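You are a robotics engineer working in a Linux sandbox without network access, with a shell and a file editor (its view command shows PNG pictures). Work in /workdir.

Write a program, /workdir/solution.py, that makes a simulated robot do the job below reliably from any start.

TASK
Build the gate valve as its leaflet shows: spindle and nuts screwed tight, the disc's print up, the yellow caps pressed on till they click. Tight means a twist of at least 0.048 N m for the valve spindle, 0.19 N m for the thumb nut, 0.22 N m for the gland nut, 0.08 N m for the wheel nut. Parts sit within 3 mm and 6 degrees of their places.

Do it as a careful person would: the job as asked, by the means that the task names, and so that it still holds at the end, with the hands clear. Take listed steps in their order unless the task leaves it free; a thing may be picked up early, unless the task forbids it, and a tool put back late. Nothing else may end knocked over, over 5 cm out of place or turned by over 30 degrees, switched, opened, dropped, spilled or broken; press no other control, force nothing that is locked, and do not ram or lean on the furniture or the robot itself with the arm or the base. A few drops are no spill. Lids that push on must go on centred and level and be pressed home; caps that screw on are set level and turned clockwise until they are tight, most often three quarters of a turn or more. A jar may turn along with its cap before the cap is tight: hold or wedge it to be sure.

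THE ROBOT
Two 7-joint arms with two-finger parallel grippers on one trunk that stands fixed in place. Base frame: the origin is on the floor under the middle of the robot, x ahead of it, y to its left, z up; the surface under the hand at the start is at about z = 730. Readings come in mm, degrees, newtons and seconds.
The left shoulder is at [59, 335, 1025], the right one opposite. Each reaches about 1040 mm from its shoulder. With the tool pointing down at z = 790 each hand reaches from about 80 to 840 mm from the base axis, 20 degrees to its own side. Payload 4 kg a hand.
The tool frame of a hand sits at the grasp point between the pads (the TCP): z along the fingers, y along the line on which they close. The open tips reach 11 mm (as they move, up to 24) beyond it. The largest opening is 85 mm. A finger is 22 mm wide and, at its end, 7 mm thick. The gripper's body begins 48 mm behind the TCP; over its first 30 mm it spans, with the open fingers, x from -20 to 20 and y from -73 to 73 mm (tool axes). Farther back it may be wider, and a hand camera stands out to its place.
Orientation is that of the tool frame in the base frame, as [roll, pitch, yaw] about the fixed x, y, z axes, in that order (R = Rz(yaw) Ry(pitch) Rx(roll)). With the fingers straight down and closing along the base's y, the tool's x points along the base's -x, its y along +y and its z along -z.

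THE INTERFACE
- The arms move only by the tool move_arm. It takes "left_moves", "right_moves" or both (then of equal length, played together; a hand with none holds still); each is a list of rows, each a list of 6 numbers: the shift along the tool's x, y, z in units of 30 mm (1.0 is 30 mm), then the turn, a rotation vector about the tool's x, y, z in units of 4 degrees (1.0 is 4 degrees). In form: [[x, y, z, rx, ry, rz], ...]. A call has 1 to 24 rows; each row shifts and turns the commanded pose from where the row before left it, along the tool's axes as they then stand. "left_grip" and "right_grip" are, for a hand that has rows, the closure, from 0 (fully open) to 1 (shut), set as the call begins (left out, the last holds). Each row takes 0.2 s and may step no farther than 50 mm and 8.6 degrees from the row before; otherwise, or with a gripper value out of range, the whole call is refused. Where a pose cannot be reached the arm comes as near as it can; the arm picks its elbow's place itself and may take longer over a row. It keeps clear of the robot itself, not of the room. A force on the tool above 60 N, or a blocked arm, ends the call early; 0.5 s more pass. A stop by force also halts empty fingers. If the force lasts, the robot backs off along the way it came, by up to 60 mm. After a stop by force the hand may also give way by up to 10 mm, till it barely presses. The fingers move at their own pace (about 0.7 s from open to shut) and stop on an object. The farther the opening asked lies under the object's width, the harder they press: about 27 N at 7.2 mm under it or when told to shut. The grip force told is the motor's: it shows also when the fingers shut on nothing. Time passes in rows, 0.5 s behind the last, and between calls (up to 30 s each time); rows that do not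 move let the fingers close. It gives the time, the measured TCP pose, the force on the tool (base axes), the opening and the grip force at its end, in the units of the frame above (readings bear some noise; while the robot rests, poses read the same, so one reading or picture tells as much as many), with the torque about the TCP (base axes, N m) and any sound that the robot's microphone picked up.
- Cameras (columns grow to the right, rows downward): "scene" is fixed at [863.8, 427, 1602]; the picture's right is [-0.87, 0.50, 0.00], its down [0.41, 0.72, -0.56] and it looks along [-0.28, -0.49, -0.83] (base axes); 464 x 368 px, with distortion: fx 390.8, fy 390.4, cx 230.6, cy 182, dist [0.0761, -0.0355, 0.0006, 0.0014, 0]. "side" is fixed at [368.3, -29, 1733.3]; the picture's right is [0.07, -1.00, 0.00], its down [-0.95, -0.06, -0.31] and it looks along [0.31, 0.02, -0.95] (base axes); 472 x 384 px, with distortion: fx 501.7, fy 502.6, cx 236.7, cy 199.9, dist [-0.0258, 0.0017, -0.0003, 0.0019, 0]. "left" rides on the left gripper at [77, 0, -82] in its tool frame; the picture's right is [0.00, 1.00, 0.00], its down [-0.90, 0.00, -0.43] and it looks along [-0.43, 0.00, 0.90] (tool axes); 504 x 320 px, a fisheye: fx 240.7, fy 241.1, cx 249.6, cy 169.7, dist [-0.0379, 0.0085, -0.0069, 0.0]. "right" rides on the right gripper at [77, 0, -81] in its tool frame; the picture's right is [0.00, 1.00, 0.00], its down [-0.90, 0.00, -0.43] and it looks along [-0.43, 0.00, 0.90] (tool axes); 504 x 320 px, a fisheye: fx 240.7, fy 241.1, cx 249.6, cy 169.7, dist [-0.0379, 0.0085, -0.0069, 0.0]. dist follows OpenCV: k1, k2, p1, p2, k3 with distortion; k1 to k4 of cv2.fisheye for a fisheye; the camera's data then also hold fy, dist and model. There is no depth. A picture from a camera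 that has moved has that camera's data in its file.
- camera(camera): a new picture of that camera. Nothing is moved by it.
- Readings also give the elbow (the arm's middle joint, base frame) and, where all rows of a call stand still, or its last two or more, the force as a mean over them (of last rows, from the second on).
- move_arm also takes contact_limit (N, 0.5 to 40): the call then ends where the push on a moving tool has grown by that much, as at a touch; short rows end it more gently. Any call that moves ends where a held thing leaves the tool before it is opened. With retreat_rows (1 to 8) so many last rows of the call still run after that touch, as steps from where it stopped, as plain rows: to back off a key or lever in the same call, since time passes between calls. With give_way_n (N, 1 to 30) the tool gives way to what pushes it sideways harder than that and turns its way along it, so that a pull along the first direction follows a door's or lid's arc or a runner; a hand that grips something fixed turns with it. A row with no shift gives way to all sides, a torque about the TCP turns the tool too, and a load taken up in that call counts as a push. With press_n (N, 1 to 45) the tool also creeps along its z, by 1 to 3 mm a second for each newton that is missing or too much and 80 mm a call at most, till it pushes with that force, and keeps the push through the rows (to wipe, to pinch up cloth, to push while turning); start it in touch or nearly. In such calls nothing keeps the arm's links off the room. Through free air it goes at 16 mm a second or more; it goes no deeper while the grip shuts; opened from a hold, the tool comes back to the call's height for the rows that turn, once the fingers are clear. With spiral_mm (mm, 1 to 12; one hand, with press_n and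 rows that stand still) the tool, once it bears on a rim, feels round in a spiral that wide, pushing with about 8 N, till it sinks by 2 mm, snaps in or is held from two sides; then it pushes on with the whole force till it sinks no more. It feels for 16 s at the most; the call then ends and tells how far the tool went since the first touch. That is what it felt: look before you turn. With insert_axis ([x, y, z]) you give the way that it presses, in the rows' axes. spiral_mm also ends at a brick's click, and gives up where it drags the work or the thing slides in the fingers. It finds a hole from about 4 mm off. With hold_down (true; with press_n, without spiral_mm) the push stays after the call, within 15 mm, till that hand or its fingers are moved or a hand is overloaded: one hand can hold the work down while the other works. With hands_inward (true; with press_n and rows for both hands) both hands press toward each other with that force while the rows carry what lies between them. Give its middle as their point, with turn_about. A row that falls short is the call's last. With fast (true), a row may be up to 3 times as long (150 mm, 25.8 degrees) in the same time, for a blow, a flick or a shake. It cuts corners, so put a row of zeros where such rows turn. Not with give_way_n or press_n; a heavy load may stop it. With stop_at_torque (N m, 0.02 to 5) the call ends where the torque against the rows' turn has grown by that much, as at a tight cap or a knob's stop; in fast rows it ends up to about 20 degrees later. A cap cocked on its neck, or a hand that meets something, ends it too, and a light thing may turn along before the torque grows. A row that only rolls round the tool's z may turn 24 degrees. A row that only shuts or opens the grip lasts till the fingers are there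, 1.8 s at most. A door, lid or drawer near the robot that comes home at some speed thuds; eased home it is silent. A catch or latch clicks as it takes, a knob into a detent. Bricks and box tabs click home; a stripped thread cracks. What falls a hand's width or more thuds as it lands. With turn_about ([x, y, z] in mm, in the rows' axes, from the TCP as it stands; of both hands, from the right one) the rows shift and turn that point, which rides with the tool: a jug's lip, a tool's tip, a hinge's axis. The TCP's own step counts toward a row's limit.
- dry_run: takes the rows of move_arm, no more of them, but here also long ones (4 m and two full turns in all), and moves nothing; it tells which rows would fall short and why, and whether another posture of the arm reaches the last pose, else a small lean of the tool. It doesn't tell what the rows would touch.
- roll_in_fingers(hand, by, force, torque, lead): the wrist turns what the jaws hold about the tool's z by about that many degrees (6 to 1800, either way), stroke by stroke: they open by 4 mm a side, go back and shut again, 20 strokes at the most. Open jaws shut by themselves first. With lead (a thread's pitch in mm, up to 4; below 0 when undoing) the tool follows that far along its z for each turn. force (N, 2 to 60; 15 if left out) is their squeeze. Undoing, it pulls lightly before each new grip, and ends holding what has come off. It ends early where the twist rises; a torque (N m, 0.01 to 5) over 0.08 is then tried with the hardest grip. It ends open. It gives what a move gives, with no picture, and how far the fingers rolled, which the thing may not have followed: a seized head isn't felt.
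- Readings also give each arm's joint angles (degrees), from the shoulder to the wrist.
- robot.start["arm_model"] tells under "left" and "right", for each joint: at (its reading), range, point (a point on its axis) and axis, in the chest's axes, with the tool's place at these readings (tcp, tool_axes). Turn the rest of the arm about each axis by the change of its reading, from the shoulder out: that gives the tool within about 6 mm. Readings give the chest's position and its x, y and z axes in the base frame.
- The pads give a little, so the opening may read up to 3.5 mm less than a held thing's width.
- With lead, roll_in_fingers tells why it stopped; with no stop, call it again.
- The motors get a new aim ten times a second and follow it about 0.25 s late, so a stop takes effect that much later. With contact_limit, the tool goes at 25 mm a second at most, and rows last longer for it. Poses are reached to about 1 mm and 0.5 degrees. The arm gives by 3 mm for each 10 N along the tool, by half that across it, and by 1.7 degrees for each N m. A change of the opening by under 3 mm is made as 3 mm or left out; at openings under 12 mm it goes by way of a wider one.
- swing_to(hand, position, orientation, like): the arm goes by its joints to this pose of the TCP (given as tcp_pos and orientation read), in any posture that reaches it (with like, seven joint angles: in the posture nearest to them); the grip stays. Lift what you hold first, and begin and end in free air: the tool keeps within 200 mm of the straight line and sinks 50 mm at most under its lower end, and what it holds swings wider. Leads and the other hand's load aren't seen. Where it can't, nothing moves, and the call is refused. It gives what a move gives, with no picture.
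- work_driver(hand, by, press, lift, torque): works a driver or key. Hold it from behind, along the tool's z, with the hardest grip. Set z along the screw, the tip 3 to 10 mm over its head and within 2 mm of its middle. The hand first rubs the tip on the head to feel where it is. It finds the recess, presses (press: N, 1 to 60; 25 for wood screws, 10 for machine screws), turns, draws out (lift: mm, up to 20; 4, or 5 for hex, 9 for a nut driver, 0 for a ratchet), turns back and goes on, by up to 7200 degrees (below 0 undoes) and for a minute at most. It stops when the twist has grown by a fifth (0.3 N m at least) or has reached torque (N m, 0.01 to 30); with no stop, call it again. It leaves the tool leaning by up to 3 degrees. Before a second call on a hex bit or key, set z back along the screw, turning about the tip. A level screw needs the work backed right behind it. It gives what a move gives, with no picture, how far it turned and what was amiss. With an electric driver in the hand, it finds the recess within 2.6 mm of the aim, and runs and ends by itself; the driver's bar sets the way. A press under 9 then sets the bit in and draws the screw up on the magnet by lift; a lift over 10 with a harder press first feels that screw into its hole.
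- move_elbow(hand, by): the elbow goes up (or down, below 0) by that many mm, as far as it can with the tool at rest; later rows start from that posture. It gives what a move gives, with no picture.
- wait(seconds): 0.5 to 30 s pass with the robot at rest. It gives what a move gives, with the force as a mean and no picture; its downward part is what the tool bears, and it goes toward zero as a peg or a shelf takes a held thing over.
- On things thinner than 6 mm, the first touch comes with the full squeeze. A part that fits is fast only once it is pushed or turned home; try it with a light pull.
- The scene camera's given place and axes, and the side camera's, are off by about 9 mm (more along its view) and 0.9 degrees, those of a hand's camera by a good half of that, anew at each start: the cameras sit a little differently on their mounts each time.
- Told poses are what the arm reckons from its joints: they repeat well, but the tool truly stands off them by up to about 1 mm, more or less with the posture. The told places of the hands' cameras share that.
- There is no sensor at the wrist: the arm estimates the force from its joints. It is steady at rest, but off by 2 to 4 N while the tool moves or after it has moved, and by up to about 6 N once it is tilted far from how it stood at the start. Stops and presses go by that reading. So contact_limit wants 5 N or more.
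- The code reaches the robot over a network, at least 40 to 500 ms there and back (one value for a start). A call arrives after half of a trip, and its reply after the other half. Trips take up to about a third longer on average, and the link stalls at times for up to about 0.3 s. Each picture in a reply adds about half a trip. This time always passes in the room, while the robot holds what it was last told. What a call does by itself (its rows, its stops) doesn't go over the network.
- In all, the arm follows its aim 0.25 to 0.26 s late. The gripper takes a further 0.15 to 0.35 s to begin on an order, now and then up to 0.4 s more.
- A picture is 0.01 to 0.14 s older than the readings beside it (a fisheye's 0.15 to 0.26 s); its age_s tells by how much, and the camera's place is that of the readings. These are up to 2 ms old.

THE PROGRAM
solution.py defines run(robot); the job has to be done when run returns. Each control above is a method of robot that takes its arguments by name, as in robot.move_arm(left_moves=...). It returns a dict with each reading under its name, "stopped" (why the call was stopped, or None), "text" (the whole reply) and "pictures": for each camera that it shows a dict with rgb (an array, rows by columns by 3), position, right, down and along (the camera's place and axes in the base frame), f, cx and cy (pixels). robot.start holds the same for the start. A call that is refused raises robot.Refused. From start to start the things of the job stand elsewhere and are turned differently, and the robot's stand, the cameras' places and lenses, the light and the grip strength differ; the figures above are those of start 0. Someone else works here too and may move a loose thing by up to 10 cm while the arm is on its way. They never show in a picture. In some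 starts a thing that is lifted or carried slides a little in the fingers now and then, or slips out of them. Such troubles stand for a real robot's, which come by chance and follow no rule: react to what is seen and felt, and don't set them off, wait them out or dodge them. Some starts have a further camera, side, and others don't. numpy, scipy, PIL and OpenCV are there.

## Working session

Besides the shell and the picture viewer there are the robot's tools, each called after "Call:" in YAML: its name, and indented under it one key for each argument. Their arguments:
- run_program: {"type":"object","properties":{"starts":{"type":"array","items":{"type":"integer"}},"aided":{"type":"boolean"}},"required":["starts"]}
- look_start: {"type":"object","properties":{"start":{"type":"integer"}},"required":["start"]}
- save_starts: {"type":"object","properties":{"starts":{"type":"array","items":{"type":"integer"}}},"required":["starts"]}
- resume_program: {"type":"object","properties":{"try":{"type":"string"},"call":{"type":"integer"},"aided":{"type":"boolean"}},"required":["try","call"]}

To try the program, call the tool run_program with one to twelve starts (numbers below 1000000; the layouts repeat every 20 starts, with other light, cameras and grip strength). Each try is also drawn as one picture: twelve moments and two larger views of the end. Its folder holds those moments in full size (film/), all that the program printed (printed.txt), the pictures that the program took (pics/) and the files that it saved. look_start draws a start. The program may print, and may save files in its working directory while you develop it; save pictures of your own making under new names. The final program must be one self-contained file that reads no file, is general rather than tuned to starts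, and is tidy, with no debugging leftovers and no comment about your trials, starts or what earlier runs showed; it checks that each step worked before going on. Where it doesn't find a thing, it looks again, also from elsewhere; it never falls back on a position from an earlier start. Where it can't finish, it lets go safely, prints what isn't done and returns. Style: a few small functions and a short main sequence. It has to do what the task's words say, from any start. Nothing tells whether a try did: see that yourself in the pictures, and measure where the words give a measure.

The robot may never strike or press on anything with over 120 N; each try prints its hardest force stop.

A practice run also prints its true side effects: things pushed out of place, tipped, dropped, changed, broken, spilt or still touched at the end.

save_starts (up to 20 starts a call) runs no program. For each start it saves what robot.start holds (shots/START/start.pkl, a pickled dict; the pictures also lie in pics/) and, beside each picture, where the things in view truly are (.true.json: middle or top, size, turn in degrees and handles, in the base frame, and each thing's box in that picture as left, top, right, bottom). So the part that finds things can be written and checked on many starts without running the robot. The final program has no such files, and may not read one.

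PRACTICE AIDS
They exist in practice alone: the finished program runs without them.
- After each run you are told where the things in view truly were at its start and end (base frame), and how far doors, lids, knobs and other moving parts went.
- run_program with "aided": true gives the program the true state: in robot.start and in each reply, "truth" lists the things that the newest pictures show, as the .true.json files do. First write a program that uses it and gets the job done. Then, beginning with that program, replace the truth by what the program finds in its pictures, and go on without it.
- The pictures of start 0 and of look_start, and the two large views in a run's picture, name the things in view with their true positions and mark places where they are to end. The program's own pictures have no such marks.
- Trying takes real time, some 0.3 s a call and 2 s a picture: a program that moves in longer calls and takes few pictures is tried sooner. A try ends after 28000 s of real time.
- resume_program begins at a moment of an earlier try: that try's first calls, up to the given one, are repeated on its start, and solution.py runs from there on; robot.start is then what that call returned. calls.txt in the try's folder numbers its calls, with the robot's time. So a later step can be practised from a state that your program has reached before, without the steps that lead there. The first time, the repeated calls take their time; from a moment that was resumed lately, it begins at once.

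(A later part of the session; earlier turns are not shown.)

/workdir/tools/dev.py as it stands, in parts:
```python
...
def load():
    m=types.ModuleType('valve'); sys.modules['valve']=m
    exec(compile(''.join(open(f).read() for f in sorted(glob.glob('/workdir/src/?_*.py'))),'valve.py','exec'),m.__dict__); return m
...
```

```bash
cd /workdir; ls; wc -l src/*.py tools/*.py; cat src/a_geom.py src/b_parts.py
```

```text
pics
runs
shots
solution.py
src
start0
tools
view
   76 src/a_geom.py
   46 src/b_parts.py
  150 src/c_vision.py
  115 src/d_arm.py
   49 src/e_find.py
   64 tools/dev.py
   62 tools/ex.py
   81 tools/explib.py
   81 tools/fit.py
   19 tools/fk.py
   34 tools/geo.py
    7 tools/leaf.py
    4 tools/m1.py
   16 tools/m2.py
   28 tools/m3.py
   19 tools/m4.py
   13 tools/m5.py
   14 tools/m6.py
    8 tools/mont.py
    5 tools/sh.py
   18 tools/t8.py
   33 tools/tv1.py
   11 tools/tv2.py
   16 tools/tv3.py
   15 tools/tv4.py
   25 tools/tv5.py
   13 tools/tv6.py
   14 tools/tv7.py
    6 tools/zoom.py
 1042 total
"""Builds the gate valve of the leaflet.

The hand cameras find every part by fitting its edges, and are calibrated on the same edges at the start.
The valve stands beyond the reach of an upright hand, so the hands lean forward by just so much that each
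camera looks straight down on what its fingers hold. Units: mm, degrees, newtons. A pose is (x, y, z, yaw).
"""
from dataclasses import dataclass

import cv2
import numpy as np
from scipy.optimize import least_squares
from scipy.spatial.transform import Rotation

TABLE, TRAY_TOP = 730.0, 748.0
LEAN = 38.0                                   # of the tool, from the vertical
UP = np.array([0.0, 0.0, 1.0])


class Trouble(Exception):
    """A step that could not be done."""


# ---------------------------------------------------------------- shapes

def rz(angle):
    return Rotation.from_euler('z', angle, degrees=True).as_matrix()


def attitude(heading, lean=LEAN):
    """The tool's axes when it leans toward this heading, with the camera on top."""
    return rz(heading) @ Rotation.from_euler('y', -lean, degrees=True).as_matrix() @ np.diag([1.0, -1, -1])


def arc(radius, z, y=0.0, start=0.0, end=360.0, count=None):
    """Outlines are rows of a point and the edge's direction there."""
    count = count or int(np.clip(3 * radius, 16, 40))
    a = np.radians(start + (np.arange(count) + 0.5) / count * (end - start))
    return np.c_[radius * np.cos(a), y + radius * np.sin(a), np.full(count, z), -np.sin(a), np.cos(a), np.zeros(count)]


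def line(p, q, count):
    p, q = np.array(p, float), np.array(q, float)
    along = np.linspace(0.12, 0.88, count)[:, None]
    return np.c_[p + (q - p) * along, np.tile((q - p) / np.linalg.norm(q - p), (count, 1))]


def polygon(corners, z, count):
    return np.vstack([line((*p, z), (*q, z), count) for p, q in zip(corners, corners[1:] + corners[:1])])


def rectangle(half_x, half_y, z, count):
    return polygon([(half_x, half_y), (-half_x, half_y), (-half_x, -half_y), (half_x, -half_y)], z, count)


def placed(outline, pose):
    turn = rz(pose[3])
    return np.c_[outline[:, :3] @ turn.T + pose[:3], outline[:, 3:] @ turn.T]


def lozenge(z, hole=None, waist=29.1, end=15.0, stud=54.0):
    """The outline that flange, gasket and bonnet share."""
    a = np.arccos((waist - end) / stud)
    half = [arc(end, z, stud, 90 - np.degrees(a), 90 + np.degrees(a), 10)]
    for side in (1, -1):
        out = np.array([side * np.sin(a), np.cos(a), 0])
        half.append(line(out * waist + [0, 0, z], out * end + [0, stud, z], 10))
    if hole:
        half.append(arc(hole, z, stud, count=12))
    half = np.vstack(half)
    return np.vstack([half, placed(half, (0, 0, 0, 180))])


def ring(outer, inner, z):
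    return np.vstack([arc(outer, z), arc(inner, z)])


# ---------------------------------------------------------------- the kit

@dataclass(eq=False)
class Part:
    """Heights count from the part's foot."""
    name: str
    outline: np.ndarray                       # its edges as seen from above
    width: float                              # between the pads
    height: float
    grip: float                               # the height at which it is held
    slot: tuple = None                        # its place on its tray: x, y and the height of its foot
    swing: float = 0.0                        # half the turn after which it looks the same; 0 if round
    pose: np.ndarray = None                   # where it was last seen; None once it is on the valve


def wheel_outline():
    sixth = np.vstack([line((25.2, -11, 4.5), (25.2, 11, 4.5), 8),
                       line((2.1, 9, 4.5), (2.1, 17, 4.5), 3), line((-2.1, 9, 4.5), (-2.1, 17, 4.5), 3)])
    return np.vstack([placed(sixth, (0, 0, 0, yaw)) for yaw in range(0, 360, 60)])


def make_kit():
    """The parts of the left and of the right side."""
    left = [
        Part('wedge', ring(9.1, 6, 74), 18.5, 74, 66, (81.5, 55, -0.5)),
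        Part('spindle', arc(3, 118), 10, 118, 84, (85, -5, 0)),
        Part('gasket', np.vstack([lozenge(3, 4.4), arc(20.4, 3)]), 58, 3, 1.5, (-75, 0, 9), 90),
        Part('thrust washer', ring(10.9, 5.6, 3), 22, 3, 1.5, (85, -58, 8)),
        *[Part(f'packing ring {k}', ring(9, 5.8, 6), 18, 6, 3.5, (8, y, 6)) for k, y in ((1, -54), (2, 0), (3, 54))],
        Part('bonnet', np.vstack([lozenge(8, 4.4), ring(12.5, 9.6, 65)]), 26.5, 65, 58, swing=90)]
    right = [
        *[Part(f'washer {k}', ring(8.8, 4.5, 2), 17.6, 2, 1.2, (x, 54, 8)) for k, x in ((1, 30), (2, 85))],
        *[Part(f'thumb nut {k}', ring(12.2, 4.1, 14), 25, 14, 10, (x, 0, 0)) for k, x in ((1, 30), (2, 85))],
        *[Part(f'cap {k}', np.vstack([arc(7.5, 12), arc(4.1, 15)]), 15, 15, 9, (x, -54, 0)) for k, x in ((1, 30), (2, 85))],
        Part('gland', ring(11.2, 5.3, 13), 22.5, 13, 12, (-25, 54, 0)),
        Part('gland nut', ring(16.4, 6, 21), 33, 21, 14, (-80, 30, 0)),
        Part('disc', ring(13.8, 3.4, 2), 28, 2, 1.2, (-25, 0, 8)),
        Part('wheel nut', arc(9.7, 12), 20, 12, 9, (-25, -54, 0)),
        Part('handwheel', wheel_outline(), 51, 9, 8, swing=30)]
    return left, right


BODY = np.vstack([lozenge(76, waist=29.4, end=15.3, stud=54.4), rectangle(20.5, 10, 76, 6), rectangle(50.2, 130.8, 5, 14)])
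TRAY_RIMS = {'left': rectangle(124.7, 84.7, 0, 18), 'right': rectangle(109.7, 79.7, 0, 18)}
```

```bash
cd /workdir; cat src/c_vision.py src/d_arm.py src/e_find.py
```

```text
# ---------------------------------------------------------------- seeing

class View:
    """A hand camera's picture. `mount` is the camera's error on its mount: a shift and a rotation vector."""

    def __init__(self, picture, camera_in_tool, opening, mount):
        self.lens = picture
        self.rgb = picture['rgb'].astype(np.float32)
        self.told = np.array(picture['position'], float), np.array([picture[k] for k in ('right', 'down', 'along')])
        self.tool_axes = self.told[1].T @ camera_in_tool[1]
        self.tcp = self.told[0] - self.tool_axes @ camera_in_tool[0]
        self.remount(mount)
        self.clear = self.clear_of_fingers(opening)

    def remount(self, mount):
        position, axes = self.told
        self.position = position + mount[:3] @ axes
        self.axes = Rotation.from_rotvec(mount[3:], degrees=True).as_matrix().T @ axes

    def project(self, points):
        p = (points - self.position) @ self.axes.T
        r = np.maximum(np.hypot(p[:, 0], p[:, 1]), 1e-9)
        angle, lens = np.minimum(np.arctan2(r, p[:, 2]), 1.4), self.lens
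        scale = angle * np.polyval([*lens['dist'][::-1], 1], angle ** 2) / r
        return np.c_[lens['f'] * p[:, 0] * scale + lens['cx'], lens['fy'] * p[:, 1] * scale + lens['cy']]

    def clear_of_fingers(self, opening):
        """The mask of the pixels that show the room."""
        mask = np.zeros(self.rgb.shape[:2], np.uint8)
        cv2.circle(mask, (int(self.lens['cx']), int(self.lens['cy'])), int(self.lens['f']), 1, -1)
        y, tip = opening / 2, finger_tip(opening)
        pad = [(y, tip), (y + 7.5, tip), (y, tip - 38), (y + 14, tip - 38)]
        links = [(y, tip - 38), (y + 16, tip - 30), (y + 36, tip - 48), (70, -65), (70, -90), (0, -90), (0, -45)]
        for side in (1, -1):
            for section, half in ((pad, 11.0), (links, 15.0)):
                corners = np.array([(x, side * b, c) for b, c in section for x in (half, -half)])
                pixels = self.project(corners @ self.tool_axes.T + self.tcp)
                cv2.fillConvexPoly(mask, cv2.convexHull(pixels.round().astype(np.int32)), 0)
        return cv2.erode(mask, np.ones((5, 5)), borderValue=0)

    def sample(self, pixels, image=None):
        pixels = pixels.astype(np.float32)
        if image is None:
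            return cv2.remap(self.rgb, pixels[..., 0], pixels[..., 1], cv2.INTER_CUBIC)
        return cv2.remap(image, pixels[..., 0], pixels[..., 1], cv2.INTER_NEAREST)

    def edges(self, outline, reach):
        """For each outline point the picture's edge within reach: pixel, normal, distance, weight, in sight."""
        at = self.project(outline[:, :3])
        along = self.project(outline[:, :3] + 0.1 * outline[:, 3:]) - at
        along /= np.linalg.norm(along, axis=1, keepdims=True) + 1e-12
        normal = along[:, ::-1] * [1, -1]
        steps = np.arange(-reach - 1.0, reach + 1.01, 0.25)
        rays = at[:, None] + normal[:, None] * steps[:, None]
        profile = sum(self.sample(rays + k * along[:, None]) for k in (-0.8, 0, 0.8)) / 3
        slope, steps = np.linalg.norm(profile[:, 6:] - profile[:, :-6], axis=2), steps[3:-3]
        peak = (slope[:, 1:-1] >= slope[:, :-2]) & (slope[:, 1:-1] > slope[:, 2:])
        best = (peak * slope[:, 1:-1] * np.exp(-(steps[1:-1] / reach) ** 2)).argmax(1)
        rows = np.arange(len(at))
        before, top, after = (slope[rows, best + k] for k in range(3))
        distance = steps[best + 1] + 0.125 * (before - after) / np.minimum(before - 2 * top + after, -1e-6)
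        in_sight = self.sample(at[None], self.clear)[0] > 0
        weight = np.minimum(top / 50, 1) * (top > 12) * peak[rows, best] * in_sight
        distance = np.where(weight > 0, distance, 0)
        return at + normal * distance[:, None], normal, distance, weight, in_sight

    def support(self, outline, least=None):
        """The share of the outline that the picture bears out; 0 if little of it is in sight."""
        _, _, distance, weight, in_sight = self.edges(outline, 2.0)
        return ((weight > 0) & (abs(distance) < 0.9)).sum() / max(in_sight.sum(), least or len(outline) / 2)

    def plan(self, centre, cells, step, z):
        """The pixels of a square grid on the level z."""
        x, y = np.meshgrid(*[c + step * np.arange(-cells, cells + 1) for c in centre[:2]], indexing='ij')
        return self.project(np.c_[x.ravel(), y.ravel(), np.full(x.size, z)]).reshape(*x.shape, 2)

    def edge_field(self, centre, cells, step, z):
        """Edge directions on the level z, seen from above, as complex numbers of the doubled angle."""
        pixels = self.plan(centre, cells, step, z)
        plan = self.sample(pixels)
        field = ((cv2.Sobel(plan, -1, 0, 1) + 1j * cv2.Sobel(plan, -1, 1, 0)) ** 2).sum(2)
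        field *= self.sample(pixels, self.clear) / (abs(field) + 70.0 ** 2)
        return cv2.GaussianBlur(field.real, (0, 0), 0.9) + 1j * cv2.GaussianBlur(field.imag, (0, 0), 0.9)


def finger_tip(opening):
    return np.sqrt(57.5 ** 2 - (opening / 2 - 5.7) ** 2) - 33


def adjust(scene, start, reaches):
    """Moves the parameters till the (view, outline) pairs of scene(parameters) lie on the pictures' edges."""
    def misses(x):
        return np.concatenate([((view.project(outline[:, :3]) - pixel) * normal).sum(1) * weight
                               for (view, outline), (pixel, normal, _, weight, _) in zip(scene(x), found)]
                              + [0.03 * (x - start)])
    start = np.array(start, float)
    x = start
    for reach in reaches:
        found = [view.edges(outline, reach) for view, outline in scene(x)]
        x = x + least_squares(lambda d: misses(x + d), 0 * x, loss='cauchy', f_scale=max(0.3, reach / 6), max_nfev=6).x
    return x


def fit(views, outline, pose, free='xyw', reaches=(4, 2.5, 1.5)):
    """Refines a pose in x, y, z or yaw (w). Gives it with its support."""
    chosen = np.eye(4)[['xyzw'.index(k) for k in free]]
    change = adjust(lambda d: [(v, placed(outline, pose + d @ chosen)) for v in views], np.zeros(len(free)), reaches)
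    pose = pose + change @ chosen
    return pose, np.mean([v.support(placed(outline, pose)) for v in views])


def search(view, outline, pose, reach, swing=0.0, tries=3):
    """The best pose within reach and swing of this one, with its support."""
    pose = np.array(pose, float)
    step = 1.2 * np.linalg.norm(view.position - pose[:3] - outline[:, 2].mean() * UP) / view.lens['f']
    size = np.hypot(outline[:, 0], outline[:, 1]).max()
    span, margin = int(reach / step) + 1, int(size / step) + 2
    levels = (outline[:, 2] / 4).round()
    fields = {k: view.edge_field(pose, span + margin, step, pose[2] + outline[levels == k, 2].mean())
              for k in set(levels)}
    yaws = pose[3] + np.linspace(-swing, swing, 2 * int(np.ceil(np.radians(swing) * size / step / 2)) + 1)
    scores = np.zeros((len(yaws), 2 * span + 1, 2 * span + 1), np.float32)
    for score, yaw in zip(scores, yaws):
        for level, (x, y, _, tx, ty, _) in zip(levels, placed(outline, (0, 0, 0, yaw))):
            i, j = margin + round(x / step), margin + round(y / step)
            score -= (fields[level][i:i + 2 * span + 1, j:j + 2 * span + 1] * complex(tx, -ty) ** 2).real
    results = []
    for _ in range(tries):
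        k, i, j = np.unravel_index(scores.argmax(), scores.shape)
        guess = np.array([pose[0] + (i - span) * step, pose[1] + (j - span) * step, pose[2], yaws[k]])
        results.append(fit([view], outline, guess, 'xyw' if swing else 'xy', (3, 2, 1.5)))
        scores[:, max(i - 3, 0):i + 4, max(j - 3, 0):j + 4] = -np.inf
    return max(results, key=lambda result: result[1])


def bright_spot(view, near, radius, reach, step=0.2):
    """The flat, bright end of a chamfered rod within reach of a point, and its contrast all round."""
    cells = int((reach + radius + 1) / step)
    grey = view.sample(view.plan(near, cells, step, near[2])).mean(2)

    def around(r):
        shifts = (arc(r, 0, count=12)[:, :2] / step).round().astype(int)
        return np.array([np.roll(grey, -shift, (0, 1)) for shift in shifts])
    contrast = np.sort(around(radius - 0.7) - around(radius + 0.7), axis=0)[:6].mean(0)
    offsets = step * (np.indices(grey.shape) - cells)
    contrast = cv2.GaussianBlur(contrast, (0, 0), 1.0) * (np.hypot(*offsets) < reach)
    i, j = np.unravel_index(contrast.argmax(), grey.shape)
    return np.r_[near[:2] + offsets[:, i, j], near[2]], contrast[i, j]


# ---------------------------------------------------------------- moving

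POSTURE = [30, 35, 10, 90, 0, 20, 0]          # joint angles with the elbow up and the wrist unwound
STILL = [[0.0] * 6]
CRUISE = 985.0                                # a height well over the finished valve


def pinch_at(width):
    """The point between the pads, in the tool frame, that holds a part: just over their lowest corner."""
    return np.array([-6.0, 0.0, finger_tip(width) - 4.6])


class Arm:
    """One arm, steered by a point of its tool, with its camera and what it has measured in its own readings."""

    def __init__(self, robot, side, parts):
        self.robot, self.side, self.sign = robot, side, 1 if side == 'left' else -1
        self.read(robot.start)
        self.aim = self.tcp, self.axes
        self.point = pinch_at(20)
        self.parts, self.mount, self.tray, self.valve = parts, np.zeros(6), None, None
        self.camera_places = []
        self.note_camera(robot.start['pictures'][side])

    def read(self, reply):
        self.reply = reply
        self.tcp, self.force, self.torque = (np.array(reply[f'{self.side}_{k}']) for k in ('tcp_pos', 'force', 'torque'))
        self.axes = Rotation.from_euler('xyz', reply[self.side + '_orientation'], degrees=True).as_matrix()
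        self.opening = reply[self.side + '_gripper_width']

    @property
    def at(self):
        return self.tcp + self.axes @ self.point

    @property
    def heading(self):
        return np.degrees(np.arctan2(self.axes[0, 1], -self.axes[1, 1]))

    def rows_to(self, goal, axes=None, pace=45.0):
        """The rows that take the point straight to the goal, at `pace` mm a row."""
        tcp, begin = self.aim
        start = tcp + begin @ self.point
        turn = np.zeros(3) if axes is None else Rotation.from_matrix(begin.T @ axes).as_rotvec(degrees=True)
        count = int(np.ceil(max(np.linalg.norm(goal - start) / pace, np.linalg.norm(turn) / 8.4, 1)))
        rows = []
        for share in np.arange(1, count + 1) / count:
            axes = begin @ Rotation.from_rotvec(turn * share, degrees=True).as_matrix()
            tcp = start + (goal - start) * share - axes @ self.point
            rows.append([*((tcp - self.aim[0]) @ self.aim[1] / 30).tolist(), *(turn / count / 4).tolist()])
            self.aim = tcp, axes
        return rows

    def play(self, rows, opening=None, **how):
        """Plays rows, and gives why they were stopped, if they were."""
        if opening is not None:
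            how[self.side + '_grip'] = float(np.clip(1 - opening / 85, 0, 1))
        for first in range(0, len(rows), 24):
            self.read(self.robot.move_arm(**{self.side + '_moves': rows[first:first + 24]}, **how))
            if self.reply['stopped']:
                break
        tcp, axes = self.aim
        lost = self.reply['stopped'] or 'press_n' in how or np.linalg.norm(self.tcp - tcp) > 2.5
        trust = 1.0 if lost else 0.4
        off = Rotation.from_matrix(self.axes @ axes.T).as_rotvec()
        self.aim = tcp + trust * (self.tcp - tcp), Rotation.from_rotvec(trust * off).as_matrix() @ axes
        return self.reply['stopped']

    def move(self, goal, axes=None, pace=45.0, **how):
        return self.play(self.rows_to(np.array(goal, float), axes, pace), **how)

    def grip(self, opening):
        return self.play(STILL, opening)

    def swing(self, goal, axes):
        """Goes through free air by the joints, which keeps the wrist from winding up."""
        tcp = np.array(goal, float) - axes @ self.point
        angles = Rotation.from_matrix(axes).as_euler('xyz', degrees=True)
        try:
            self.read(self.robot.swing_to(hand=self.side, position=tcp.tolist(), orientation=angles.tolist(), like=POSTURE))
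            self.aim = (self.tcp, self.axes) if self.reply['stopped'] else (tcp, axes)
        except self.robot.Refused:
            self.move(goal, axes)

    def travel(self, goal, heading, hang=0.0, lean=LEAN):
        """Goes up, across over everything with a load that hangs so far down, and down to the goal."""
        high, axes = np.array([goal[0], goal[1], CRUISE + hang]), attitude(heading, lean)
        rows = self.rows_to(np.r_[self.at[:2], high[2]]) if self.at[2] < high[2] - 20 else []
        if self.play(rows + self.rows_to(high, axes)):
            return self.reply['stopped']
        self.swing(high, axes)
        return self.reply['stopped'] or self.move(goal[:3], axes)

    def note_camera(self, picture):
        """Keeps the median of the camera's told place in the tool frame: its position and its axes."""
        told = [picture['position'] - self.tcp] + [picture[k] for k in ('right', 'down', 'along')]
        self.camera_places.append(np.array(told) @ self.axes)
        place = np.median(self.camera_places, axis=0)
        self.camera_in_tool = place[0], place[1:]

    def look(self):
        picture = self.robot.camera(camera=self.side)['pictures'][self.side]
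        self.note_camera(picture)
        return View(picture, self.camera_in_tool, self.opening, self.mount)

    def look_at(self, target, height, heading, lean):
        """A picture with the fingers at that height and the target clear of them."""
        axes = attitude(heading, lean)
        position, camera_axes = self.camera_in_tool
        sight, lens = axes @ (camera_axes[2] - 0.15 * camera_axes[1]), axes @ (position - self.point)
        goal = np.array(target[:3]) - lens + sight * (height + lens[2] - target[2]) / sight[2]
        rows = self.rows_to(np.r_[self.at[:2], height]) if self.at[2] < height - 20 else []
        self.play(rows + self.rows_to(goal, axes) + STILL)
        return self.look()


# ---------------------------------------------------------------- finding things

def tray_outline(arm):
    flat = [p for p in arm.parts if p.slot and p.height < 30 and (p.pose is not None or arm.tray is None)]
    return np.vstack([TRAY_RIMS[arm.side]] + [placed(p.outline, (*p.slot, 0)) for p in flat])


def on_tray(arm, part):
    return arm.tray + [*rz(arm.tray[3]) @ part.slot, 0]


def calibrate(arm, views, tray, valve):
    """Fits the camera's error on its mount, the tray and the valve to all views at once. Tells if they agree."""
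    rim = tray_outline(arm)

    def poses(x):
        return tray + [x[6], x[7], 0, x[8]], valve + [x[9], x[10], 0, x[11]]

    def scene(x):
        both = np.vstack([placed(outline, pose) for outline, pose in zip((rim, BODY), poses(x))])
        for view in views:
            view.remount(x[:6])
        return [(view, both) for view in views]

    best = adjust(scene, np.r_[arm.mount, np.zeros(6)], (12, 8, 5, 3, 2, 1.5, 1.5))
    if min(view.support(outline, least=40) for view, outline in scene(best)) < 0.5:
        return False
    arm.mount, (arm.tray, arm.valve) = best[:6], poses(best)
    return True


def survey(arm):
    """Finds this side's tray and the valve."""
    side = arm.sign
    for shift in (0, 40, -40):
        middle = (660 + shift, side * 265, TRAY_TOP, 0)
        views = [arm.look_at(middle, 980, shift / 2, 30)]
        tray = search(views[0], tray_outline(arm), middle, 150, 60)[0]
        views += [arm.look_at(tray, 895, side * 55, 25), arm.look_at(tray, 895, -side * 75, 35)]
        views.append(arm.look_at((740 + shift / 2, -20, TABLE + 40), 895, -side * 80, 45))
        views.append(arm.look_at((740 + shift / 2, -20, TABLE + 40), 895, side * 15, 30))
        valve = search(views[-1], BODY, (740, -20, TABLE, 0), 80, 15)[0]
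        if calibrate(arm, views, tray, valve):
            for part in arm.parts:
                part.pose = on_tray(arm, part) if part.slot else None
            return
    raise Trouble(f'the {arm.side} camera did not find its tray and the valve')
```

```bash
cd /workdir; cat tools/dev.py tools/ex.py tools/sh.py; cat solution.py
```

```text
"""development harness: loads the sources, logs calls, keeps pictures and checkpoints"""
import sys,pickle,time,glob,os,types
import numpy as np
def load():
    m=types.ModuleType('valve'); sys.modules['valve']=m
    exec(compile(''.join(open(f).read() for f in sorted(glob.glob('/workdir/src/?_*.py'))),'valve.py','exec'),m.__dict__); return m
np.set_printoptions(suppress=True,precision=2,linewidth=170)
def odd(r): return [l[:230] for l in r['text'].split('\n') if l and not l.startswith(('left','right','chest','time','force stops','stops so far'))]
class Spy:
    def __init__(s,robot,n0=0): s.r=robot; s.start=robot.start; s.Refused=robot.Refused; s.n=n0; s.t=robot.start.get('time_s',0); s.log=open('log.txt','w',buffering=1); s.truth=None
    def __getattr__(s,k):
        if k.startswith('__'): raise AttributeError(k)
        f=getattr(s.r,k)
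        def call(**a):
            try: r=f(**a)
            except s.Refused as e: s.n+=1; print(s.n,'REFUSED',k,str(e)[:200]); raise
            s.n+=1; s.t=r.get('time_s',s.t)
            if 'truth' in r: s.truth=r['truth']
            h=a.get('hand') or ('left' if 'left_moves' in a else 'right')
            if k!='camera':
                g=lambda q,n=1:' '.join(f'{v:.{n}f}' for v in r[h+'_'+q])
                opt={q:(round(v,2) if isinstance(v,float) else v) for q,v in a.items() if q not in('left_moves','right_moves','hand','position','orientation','like','insert_axis')}
                print(s.n,f"t{s.t:.1f}",k,h,len(a.get(h+'_moves',[])),opt,'p',g('tcp_pos'),'o',g('orientation'),'F',g('force'),'T',g('torque',2),'w',r[h+'_gripper_width'],'g',r[h+'_gripper_force'],'q',g('joint angles',0),*odd(r),file=s.log)
            else: print(s.n,'camera',a['camera'],file=s.log)
            return r
        return call
def keep(m,robot):
    """saves every view as v###.pkl"""
    look=m.Arm.look
    def spy(arm):
        v=look(arm); v.n=robot.n; pickle.dump(dict(pic=v.lens,cit=arm.camera_in_tool,w=arm.opening,mount=arm.mount,side=arm.side),open(f'v{robot.n:04d}.pkl','wb')); return v
    m.Arm.look=spy
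def view(m,path,mount=None):
    d=pickle.load(open(path,'rb')); return m.View(d['pic'],d['cit'],d['w'],d['mount'] if mount is None else mount)
def overlay(v,outs,s=2,at=None,half=60,mask=False,text=None):
    import cv2
    im=v.rgb.astype(np.uint8).copy()
    if mask: im[v.clear==0]=im[v.clear==0]//2+np.array([0,0,90],np.uint8)
    im=cv2.resize(im,None,fx=s,fy=s,interpolation=cv2.INTER_CUBIC)
    for o in outs:
        for u in v.project(o[:,:3]): cv2.circle(im,(int((u[0]+.5)*s),int((u[1]+.5)*s)),1,(0,255,0),-1)
    if at is not None:
        u=v.project(np.array([at[:3]],float))[0]; im=cv2.getRectSubPix(im,(2*half*s,2*half*s),(float((u[0]+.5)*s),float((u[1]+.5)*s)))
    if text: cv2.putText(im,text,(2,12),0,0.45,(255,0,255),1)
    return im
def save(ims,name='m.png',cols=None):
    from PIL import Image
    cols=cols or len(ims); h=max(i.shape[0] for i in ims); w=max(i.shape[1] for i in ims); W=np.zeros((h*((len(ims)+cols-1)//cols),w*cols,3),np.uint8)
    for k,i in enumerate(ims): W[(k//cols)*h:(k//cols)*h+i.shape[0],(k%cols)*w:(k%cols)*w+i.shape[1]]=i
    Image.fromarray(W).save('/workdir/view/'+name)
def checkpoint(robot,arms,name):
    rs=[a.robot for a in arms]
    for a in arms: a.robot=None; a.reply={k:v for k,v in a.reply.items() if k!='pictures'}
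    pickle.dump((robot.n,arms),open(f'ck_{name}.pkl','wb'))
    for a,r in zip(arms,rs): a.robot=r
    print(f'== {name}: call {robot.n} t{robot.t:.0f}')
def restore(robot,path):
    n,arms=pickle.load(open('/workdir/runs/'+path,'rb')); robot.n=n
    for a in arms: a.robot=robot
    return arms
def truth(robot,*names):
    r=robot.camera(camera='scene'); print('   truth',[(t['name'][-8:],*[int(c) for c in t['centre']],int(t['yaw']),t['tilt']) for t in r.get('truth',[]) if t['name'] in names and abs(t['centre'][0]-740)<40 and abs(t['centre'][1]+20)<90])
def st(A,tag):
    print(f"{tag} #{A.robot.n} t{A.robot.t:.0f} at{A.at} F{A.force} T{A.torque} w{A.opening}",*odd(A.reply))
"""exploration helpers"""
import dev; m=dev.load(); globals().update({k:v for k,v in m.__dict__.items() if not k.startswith('__')})
from dev import st
import pickle
def P(A,name): return [p for p in A.parts if p.name==name][0]
def V(A,y,z,x=0): return A.valve[:3]+rz(A.valve[3])@[x,y,z-730]
def take(A,p,turn,extra=14,see=True,high=950):
    A.point=pinch_at(p.width); hd=turn
    if abs(A.opening-p.width-extra)>3: A.grip(p.width+extra)
    A.travel(p.pose[:3]+UP*(p.height+16),hd); A.play(STILL); v=A.look()
    if see: q,s=search(v,p.outline,p.pose,6,8 if p.swing else 0); print(p.name,'seen',(q-p.pose),round(s,2),'#',v.n); p.pose=q
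    A.move(p.pose[:3]+UP*(p.grip+6),pace=10); A.move(p.pose[:3]+UP*p.grip,pace=3,contact_limit=8); a=A.at; A.grip(0)
    print('  grip err',a-p.pose[:3]-UP*p.grip,'w',A.opening,'F',A.force)
    A.point=(p.pose[:3]+UP*p.grip-A.tcp)@A.axes; A.twist=A.heading-p.pose[3]
    return A.move(A.at+UP*14,pace=4)
def held(A,p,fix=True):
    v=A.look(); at=v.tcp+v.tool_axes@A.point; pose=np.r_[at-UP*p.grip,A.heading-A.twist]
    q,s=search(v,p.outline,pose,4,5 if p.swing else 0); new=(q[:3]+UP*p.grip-v.tcp)@v.tool_axes
    print('  held',p.name,'shift',new-A.point,'y',new[1].round(2),'yaw',(q-pose)[3].round(2),round(s,2),'#',v.n)
    if fix: A.point=new; A.twist-=(q-pose)[3]
    return v
def down(A,xy,z,pace=1,lim=6,tag='down'):
    r=A.move([*xy[:2],z],pace=pace,contact_limit=lim); print(f'  {tag} #{A.robot.n} err',A.at[:2]-xy[:2],'z',A.at[2].round(1),'F',A.force,*dev.odd(A.reply)); return r
def spiral(A,mm=3,n=8,rows=4):
    t=A.robot.t; a=A.at; A.play(STILL*rows,press_n=n,spiral_mm=mm,insert_axis=(-UP@A.aim[1]).tolist()); print(f'  spiral #{A.robot.n} dt{A.robot.t-t:.0f} moved',A.at-a,'z',A.at[2].round(1),'F',A.force,*dev.odd(A.reply))
def stroke(A,c,h0,h1,lean,wopen,dz=0,w=0,**kw):
    t=A.robot.t; A.play(STILL*5+A.rows_to(c-UP*dz,attitude(h1,lean)),w,**kw); T,F,w1,o,h=A.torque,A.force,A.opening,dev.odd(A.reply),A.heading; e=A.at-c; q=A.reply[A.side+'_joint angles']
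    A.grip(wopen); dT=T-A.torque; dF=F-A.force
    A.move(c-UP*dz,attitude(h0,lean))
    print(f'  #{A.robot.n} h{h:.0f} w{w1} dTz {dT[2]:.2f} ax {-dT@attitude(h,lean)[:,2]:.3f} abs {-T@attitude(h,lean)[:,2]:.3f} dF {np.linalg.norm(dF):.0f}',*[x[:90] for x in o])

def park(A): A.travel([520,A.sign*340,CRUISE],0)
def recal(A,run,ns):
    views=[dev.view(m,f'/workdir/runs/{run}/v{n:04d}.pkl',np.zeros(6)) for n in ns]; A.mount=np.zeros(6); t,v=A.tray.copy(),A.valve.copy(); t[2]=748; v[2]=730
    print(calibrate(A,views,t,v),A.mount,A.tray,A.valve)
    for p in A.parts:
        if p.slot: p.pose=on_tray(A,p)
def tip(A,h):
    A.travel(V(A,0,934),h); A.play(STILL); v=A.look(); q,s=search(v,arc(2.5,0),np.r_[V(A,0,924),0],5); print('tip',q[:2]-A.valve[:2],s,'#',v.n,'tcp diff',v.tcp-A.tcp); return q
def stud(A,y,h,z=856):
    A.travel(V(A,y,z),h); A.play(STILL); v=A.look(); q,s=search(v,arc(3,0),np.r_[V(A,y,846),0],3); print('stud',q[:2]-V(A,y,0)[:2],s,'#',v.n,'tcp diff',v.tcp-A.tcp); return q
def put(A,p,c,h,rim,end,pace2=4,sp=3):
    A.travel([*c[:2],rim+8+p.grip],h,p.grip); A.play(STILL); held(A,p); A.move([*c[:2],rim+3+p.grip]); print('  pre',A.at[:2]-c[:2])
    if down(A,c,max(rim-4,end)+p.grip) and A.at[2]-p.grip>rim-2.5: spiral(A,sp)
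    elif end<rim-4 and down(A,c,end+p.grip,pace2): pass
    print('  foot z',(A.at[2]-p.grip).round(1))
def free(A,p,z=940,extra=14):
    A.grip(p.width+extra); st(A,'  rel'); A.move([*A.at[:2],z]); A.play(STILL); v=A.look(); print('  after #',v.n)
def tip(A,h,z=934):
    A.travel(V(A,0,z),h); A.play(STILL); v=A.look(); q,s=bright_spot(v,V(A,0,924),1.9,4.5); n,s2=search(v,ring(12.5,9.6,875.5),np.r_[A.valve[:2],0,0],3); print('tip',q[:2]-A.valve[:2],s,'neck',n[:2]-A.valve[:2],s2,'#',v.n); return q,n
def over(A,p,h,axis,z1,end,pace=2):
    A.travel([*axis[:2],932+p.grip],h,p.grip); A.play(STILL); v=held(A,p); c,s=bright_spot(v,np.r_[axis[:2],924],1.9,3.2); print('  tip',c[:2]-axis[:2],s)
    A.move([*c[:2],927+p.grip]); down(A,c,z1+p.grip,2,9)
    down(A,axis,end+p.grip,pace,9); print('  foot',A.at[2]-p.grip)
def quiet(A,c,h0,h1,wopen,dz,n,lean=38,name=None):
    out=[]
    for k in range(n):
        A.play(STILL*5+A.rows_to(c-UP*dz,attitude(h1,lean))+STILL*3,0); out.append(-A.torque@A.axes[:,2]); o=dev.odd(A.reply)
        if o: print(k,o)
        c=c-UP*dz; A.grip(wopen); A.move(c,attitude(h0,lean))
        if name and k%3==2: dev.truth(A.robot,name)
    print('  ax',np.array(out),'#',A.robot.n,A.robot.t); return c
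# sh.py run scale half x y z cols n...   crops of saved views about a point
import dev,sys,numpy as np,glob; m=dev.load()
run=sys.argv[1]; s=int(sys.argv[2]); half=int(sys.argv[3]); at=np.array(sys.argv[4:7],float); cols=int(sys.argv[7])
fs=[f'/workdir/runs/{run}/v{int(n):04d}.pkl' for n in sys.argv[8:]] or sorted(glob.glob(f'/workdir/runs/{run}/v*.pkl'))
dev.save([dev.overlay(dev.view(m,f),[],s,at if half else None,half,text=f[-8:-4]) for f in fs],'m.png',cols)
import sys; sys.path.insert(0,'/workdir/tools')
from ex import *
def creep(A,c,h0,h1,w,name,n):
    out=[]
    for k in range(n):
        A.move(c,attitude(h0)); A.grip(0); rows=[]
        for h in np.linspace(h0,h1,49)[1:]: rows+=A.rows_to(c,attitude(h))
        A.play(rows); o=dev.odd(A.reply); A.grip(w)
        out.append([t['yaw'] for t in A.robot.camera(camera='scene')['truth'] if t['name']==name and t['centre'][1]<0][0])
        if o: print(k,o)
    print(name,out)
def run(robot):
    robot=dev.Spy(robot); dev.keep(m,robot)
    arms=L,R=dev.restore(robot,'023_start0/ck_gnut2.pkl'); n=R.axis
    c=np.r_[n[:2],879]; R.move(c+UP*20); creep(R,c,90,-10,43,'gland nut',14); R.move(c+UP*65)
    c=np.r_[R.studs[1][:2],829]; R.point=pinch_at(25); R.grip(34); R.travel(c+UP*30,70); R.move(c)
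    creep(R,c,90,8,34,'thumb nut',16)
```

View /workdir/start0/pics/000_scene.png

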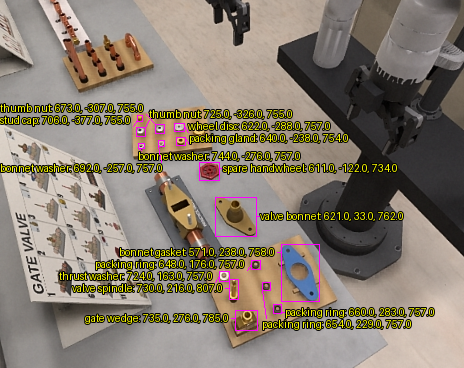

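```bash
cd /workdir; ls runs view shots | head -120; python3 -c "
import json,glob
f=sorted(glob.glob('shots/0/pics/*.true.json'))
print(f)
d=json.load(open(f[-1]))
for t in (d if isinstance(d,list) else d.get('things',d)): print({k:v for k,v in t.items() if k not in ('box',)})
"; nproc
```

```text
runs:
002_start1
003_start0
004_start0
005_start0
006_start0
007_start0
008_start0
009_start0
010_start0
011_start0
012_start1
012_start10
012_start14
012_start5
012_start7
012_start8
013_start19
013_start3
013_start8
014_start0
015_start0
016_start0
017_start0
018_start0
019_start0
020_start0
021_start0
022_start0
023_start0
024_start0
025_start0
026_start0
027_start0
028_start0
029_start0
030_start0
031_start0
032_start0
033_start0

shots:
0
1
10
11
12
13
14
15
16
17
18
19
2
3
4
5
6
7
8
9

view:
a.png
b.png
leaflet.png
m.png
s0_left.png
s0_right.png
s0_scene.png
s0_side.png
scenes0.png
scenes1.png
['shots/0/pics/000_left.true.json', 'shots/0/pics/000_right.true.json', 'shots/0/pics/000_scene.true.json', 'shots/0/pics/000_side.true.json']
{'name': 'gate wedge', 'centre': [735.0, 276.0, 785.0], 'size': [19.0, 40.0, 74.0], 'yaw': -96.0, 'tilt': 2, 'foot_top_z': [747.0, 823.0]}
{'name': 'thrust washer', 'centre': [724.0, 163.0, 757.0], 'size': [22.0, 22.0, 3.0], 'yaw': -96.0, 'tilt': 0, 'foot_top_z': [756.0, 759.0]}
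{'name': 'bonnet gasket', 'centre': [571.0, 238.0, 758.0], 'size': [138.0, 58.0, 3.0], 'yaw': -96.0, 'tilt': 0, 'foot_top_z': [757.0, 760.0]}
{'name': 'valve bonnet', 'centre': [621.0, 33.0, 762.0], 'size': [138.0, 58.0, 65.0], 'yaw': -76.0, 'tilt': 0, 'foot_top_z': [730.0, 795.0]}
{'name': 'bonnet washer', 'centre': [744.0, -276.0, 757.0], 'size': [18.0, 18.0, 2.0], 'yaw': -110.0, 'tilt': 0, 'foot_top_z': [756.0, 758.0]}
{'name': 'bonnet washer', 'centre': [692.0, -257.0, 757.0], 'size': [18.0, 18.0, 2.0], 'yaw': -110.0, 'tilt': 0, 'foot_top_z': [756.0, 758.0]}
{'name': 'packing ring', 'centre': [660.0, 283.0, 757.0], 'size': [18.0, 18.0, 6.0], 'yaw': -96.0, 'tilt': 0, 'foot_top_z': [754.0, 760.0]}
{'name': 'packing ring', 'centre': [654.0, 229.0, 757.0], 'size': [18.0, 18.0, 6.0], 'yaw': -96.0, 'tilt': 0, 'foot_top_z': [754.0, 760.0]}
{'name': 'packing ring', 'centre': [648.0, 176.0, 757.0], 'size': [18.0, 18.0, 6.0], 'yaw': -96.0, 'tilt': 0, 'foot_top_z': [754.0, 760.0]}
{'name': 'packing gland', 'centre': [640.0, -238.0, 754.0], 'size': [23.0, 23.0, 13.0], 'yaw': -110.0, 'tilt': 0, 'foot_top_z': [748.0, 761.0]}
{'name': 'spare handwheel', 'centre': [611.0, -122.0, 734.0], 'size': [58.0, 52.0, 9.0], 'yaw': -49.0, 'tilt': 0, 'foot_top_z': [730.0, 739.0]}
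{'name': 'wheel disc', 'centre': [622.0, -288.0, 757.0], 'size': [28.0, 28.0, 2.0], 'yaw': -110.0, 'tilt': 0, 'foot_top_z': [756.0, 758.0]}
{'name': 'valve spindle', 'centre': [730.0, 216.0, 807.0], 'size': [18.0, 18.0, 118.0], 'yaw': -96.0, 'tilt': 0, 'foot_top_z': [748.0, 866.0]}
{'name': 'thumb nut', 'centre': [725.0, -326.0, 755.0], 'size': [25.0, 25.0, 14.0], 'yaw': -110.0, 'tilt': 0, 'foot_top_z': [748.0, 762.0]}
{'name': 'stud cap', 'centre': [706.0, -377.0, 755.0], 'size': [15.0, 15.0, 15.0], 'yaw': -110.0, 'tilt': 0, 'foot_top_z': [748.0, 763.0]}
{'name': 'thumb nut', 'centre': [673.0, -307.0, 755.0], 'size': [25.0, 25.0, 14.0], 'yaw': -110.0, 'tilt': 0, 'foot_top_z': [748.0, 762.0]}
2
```

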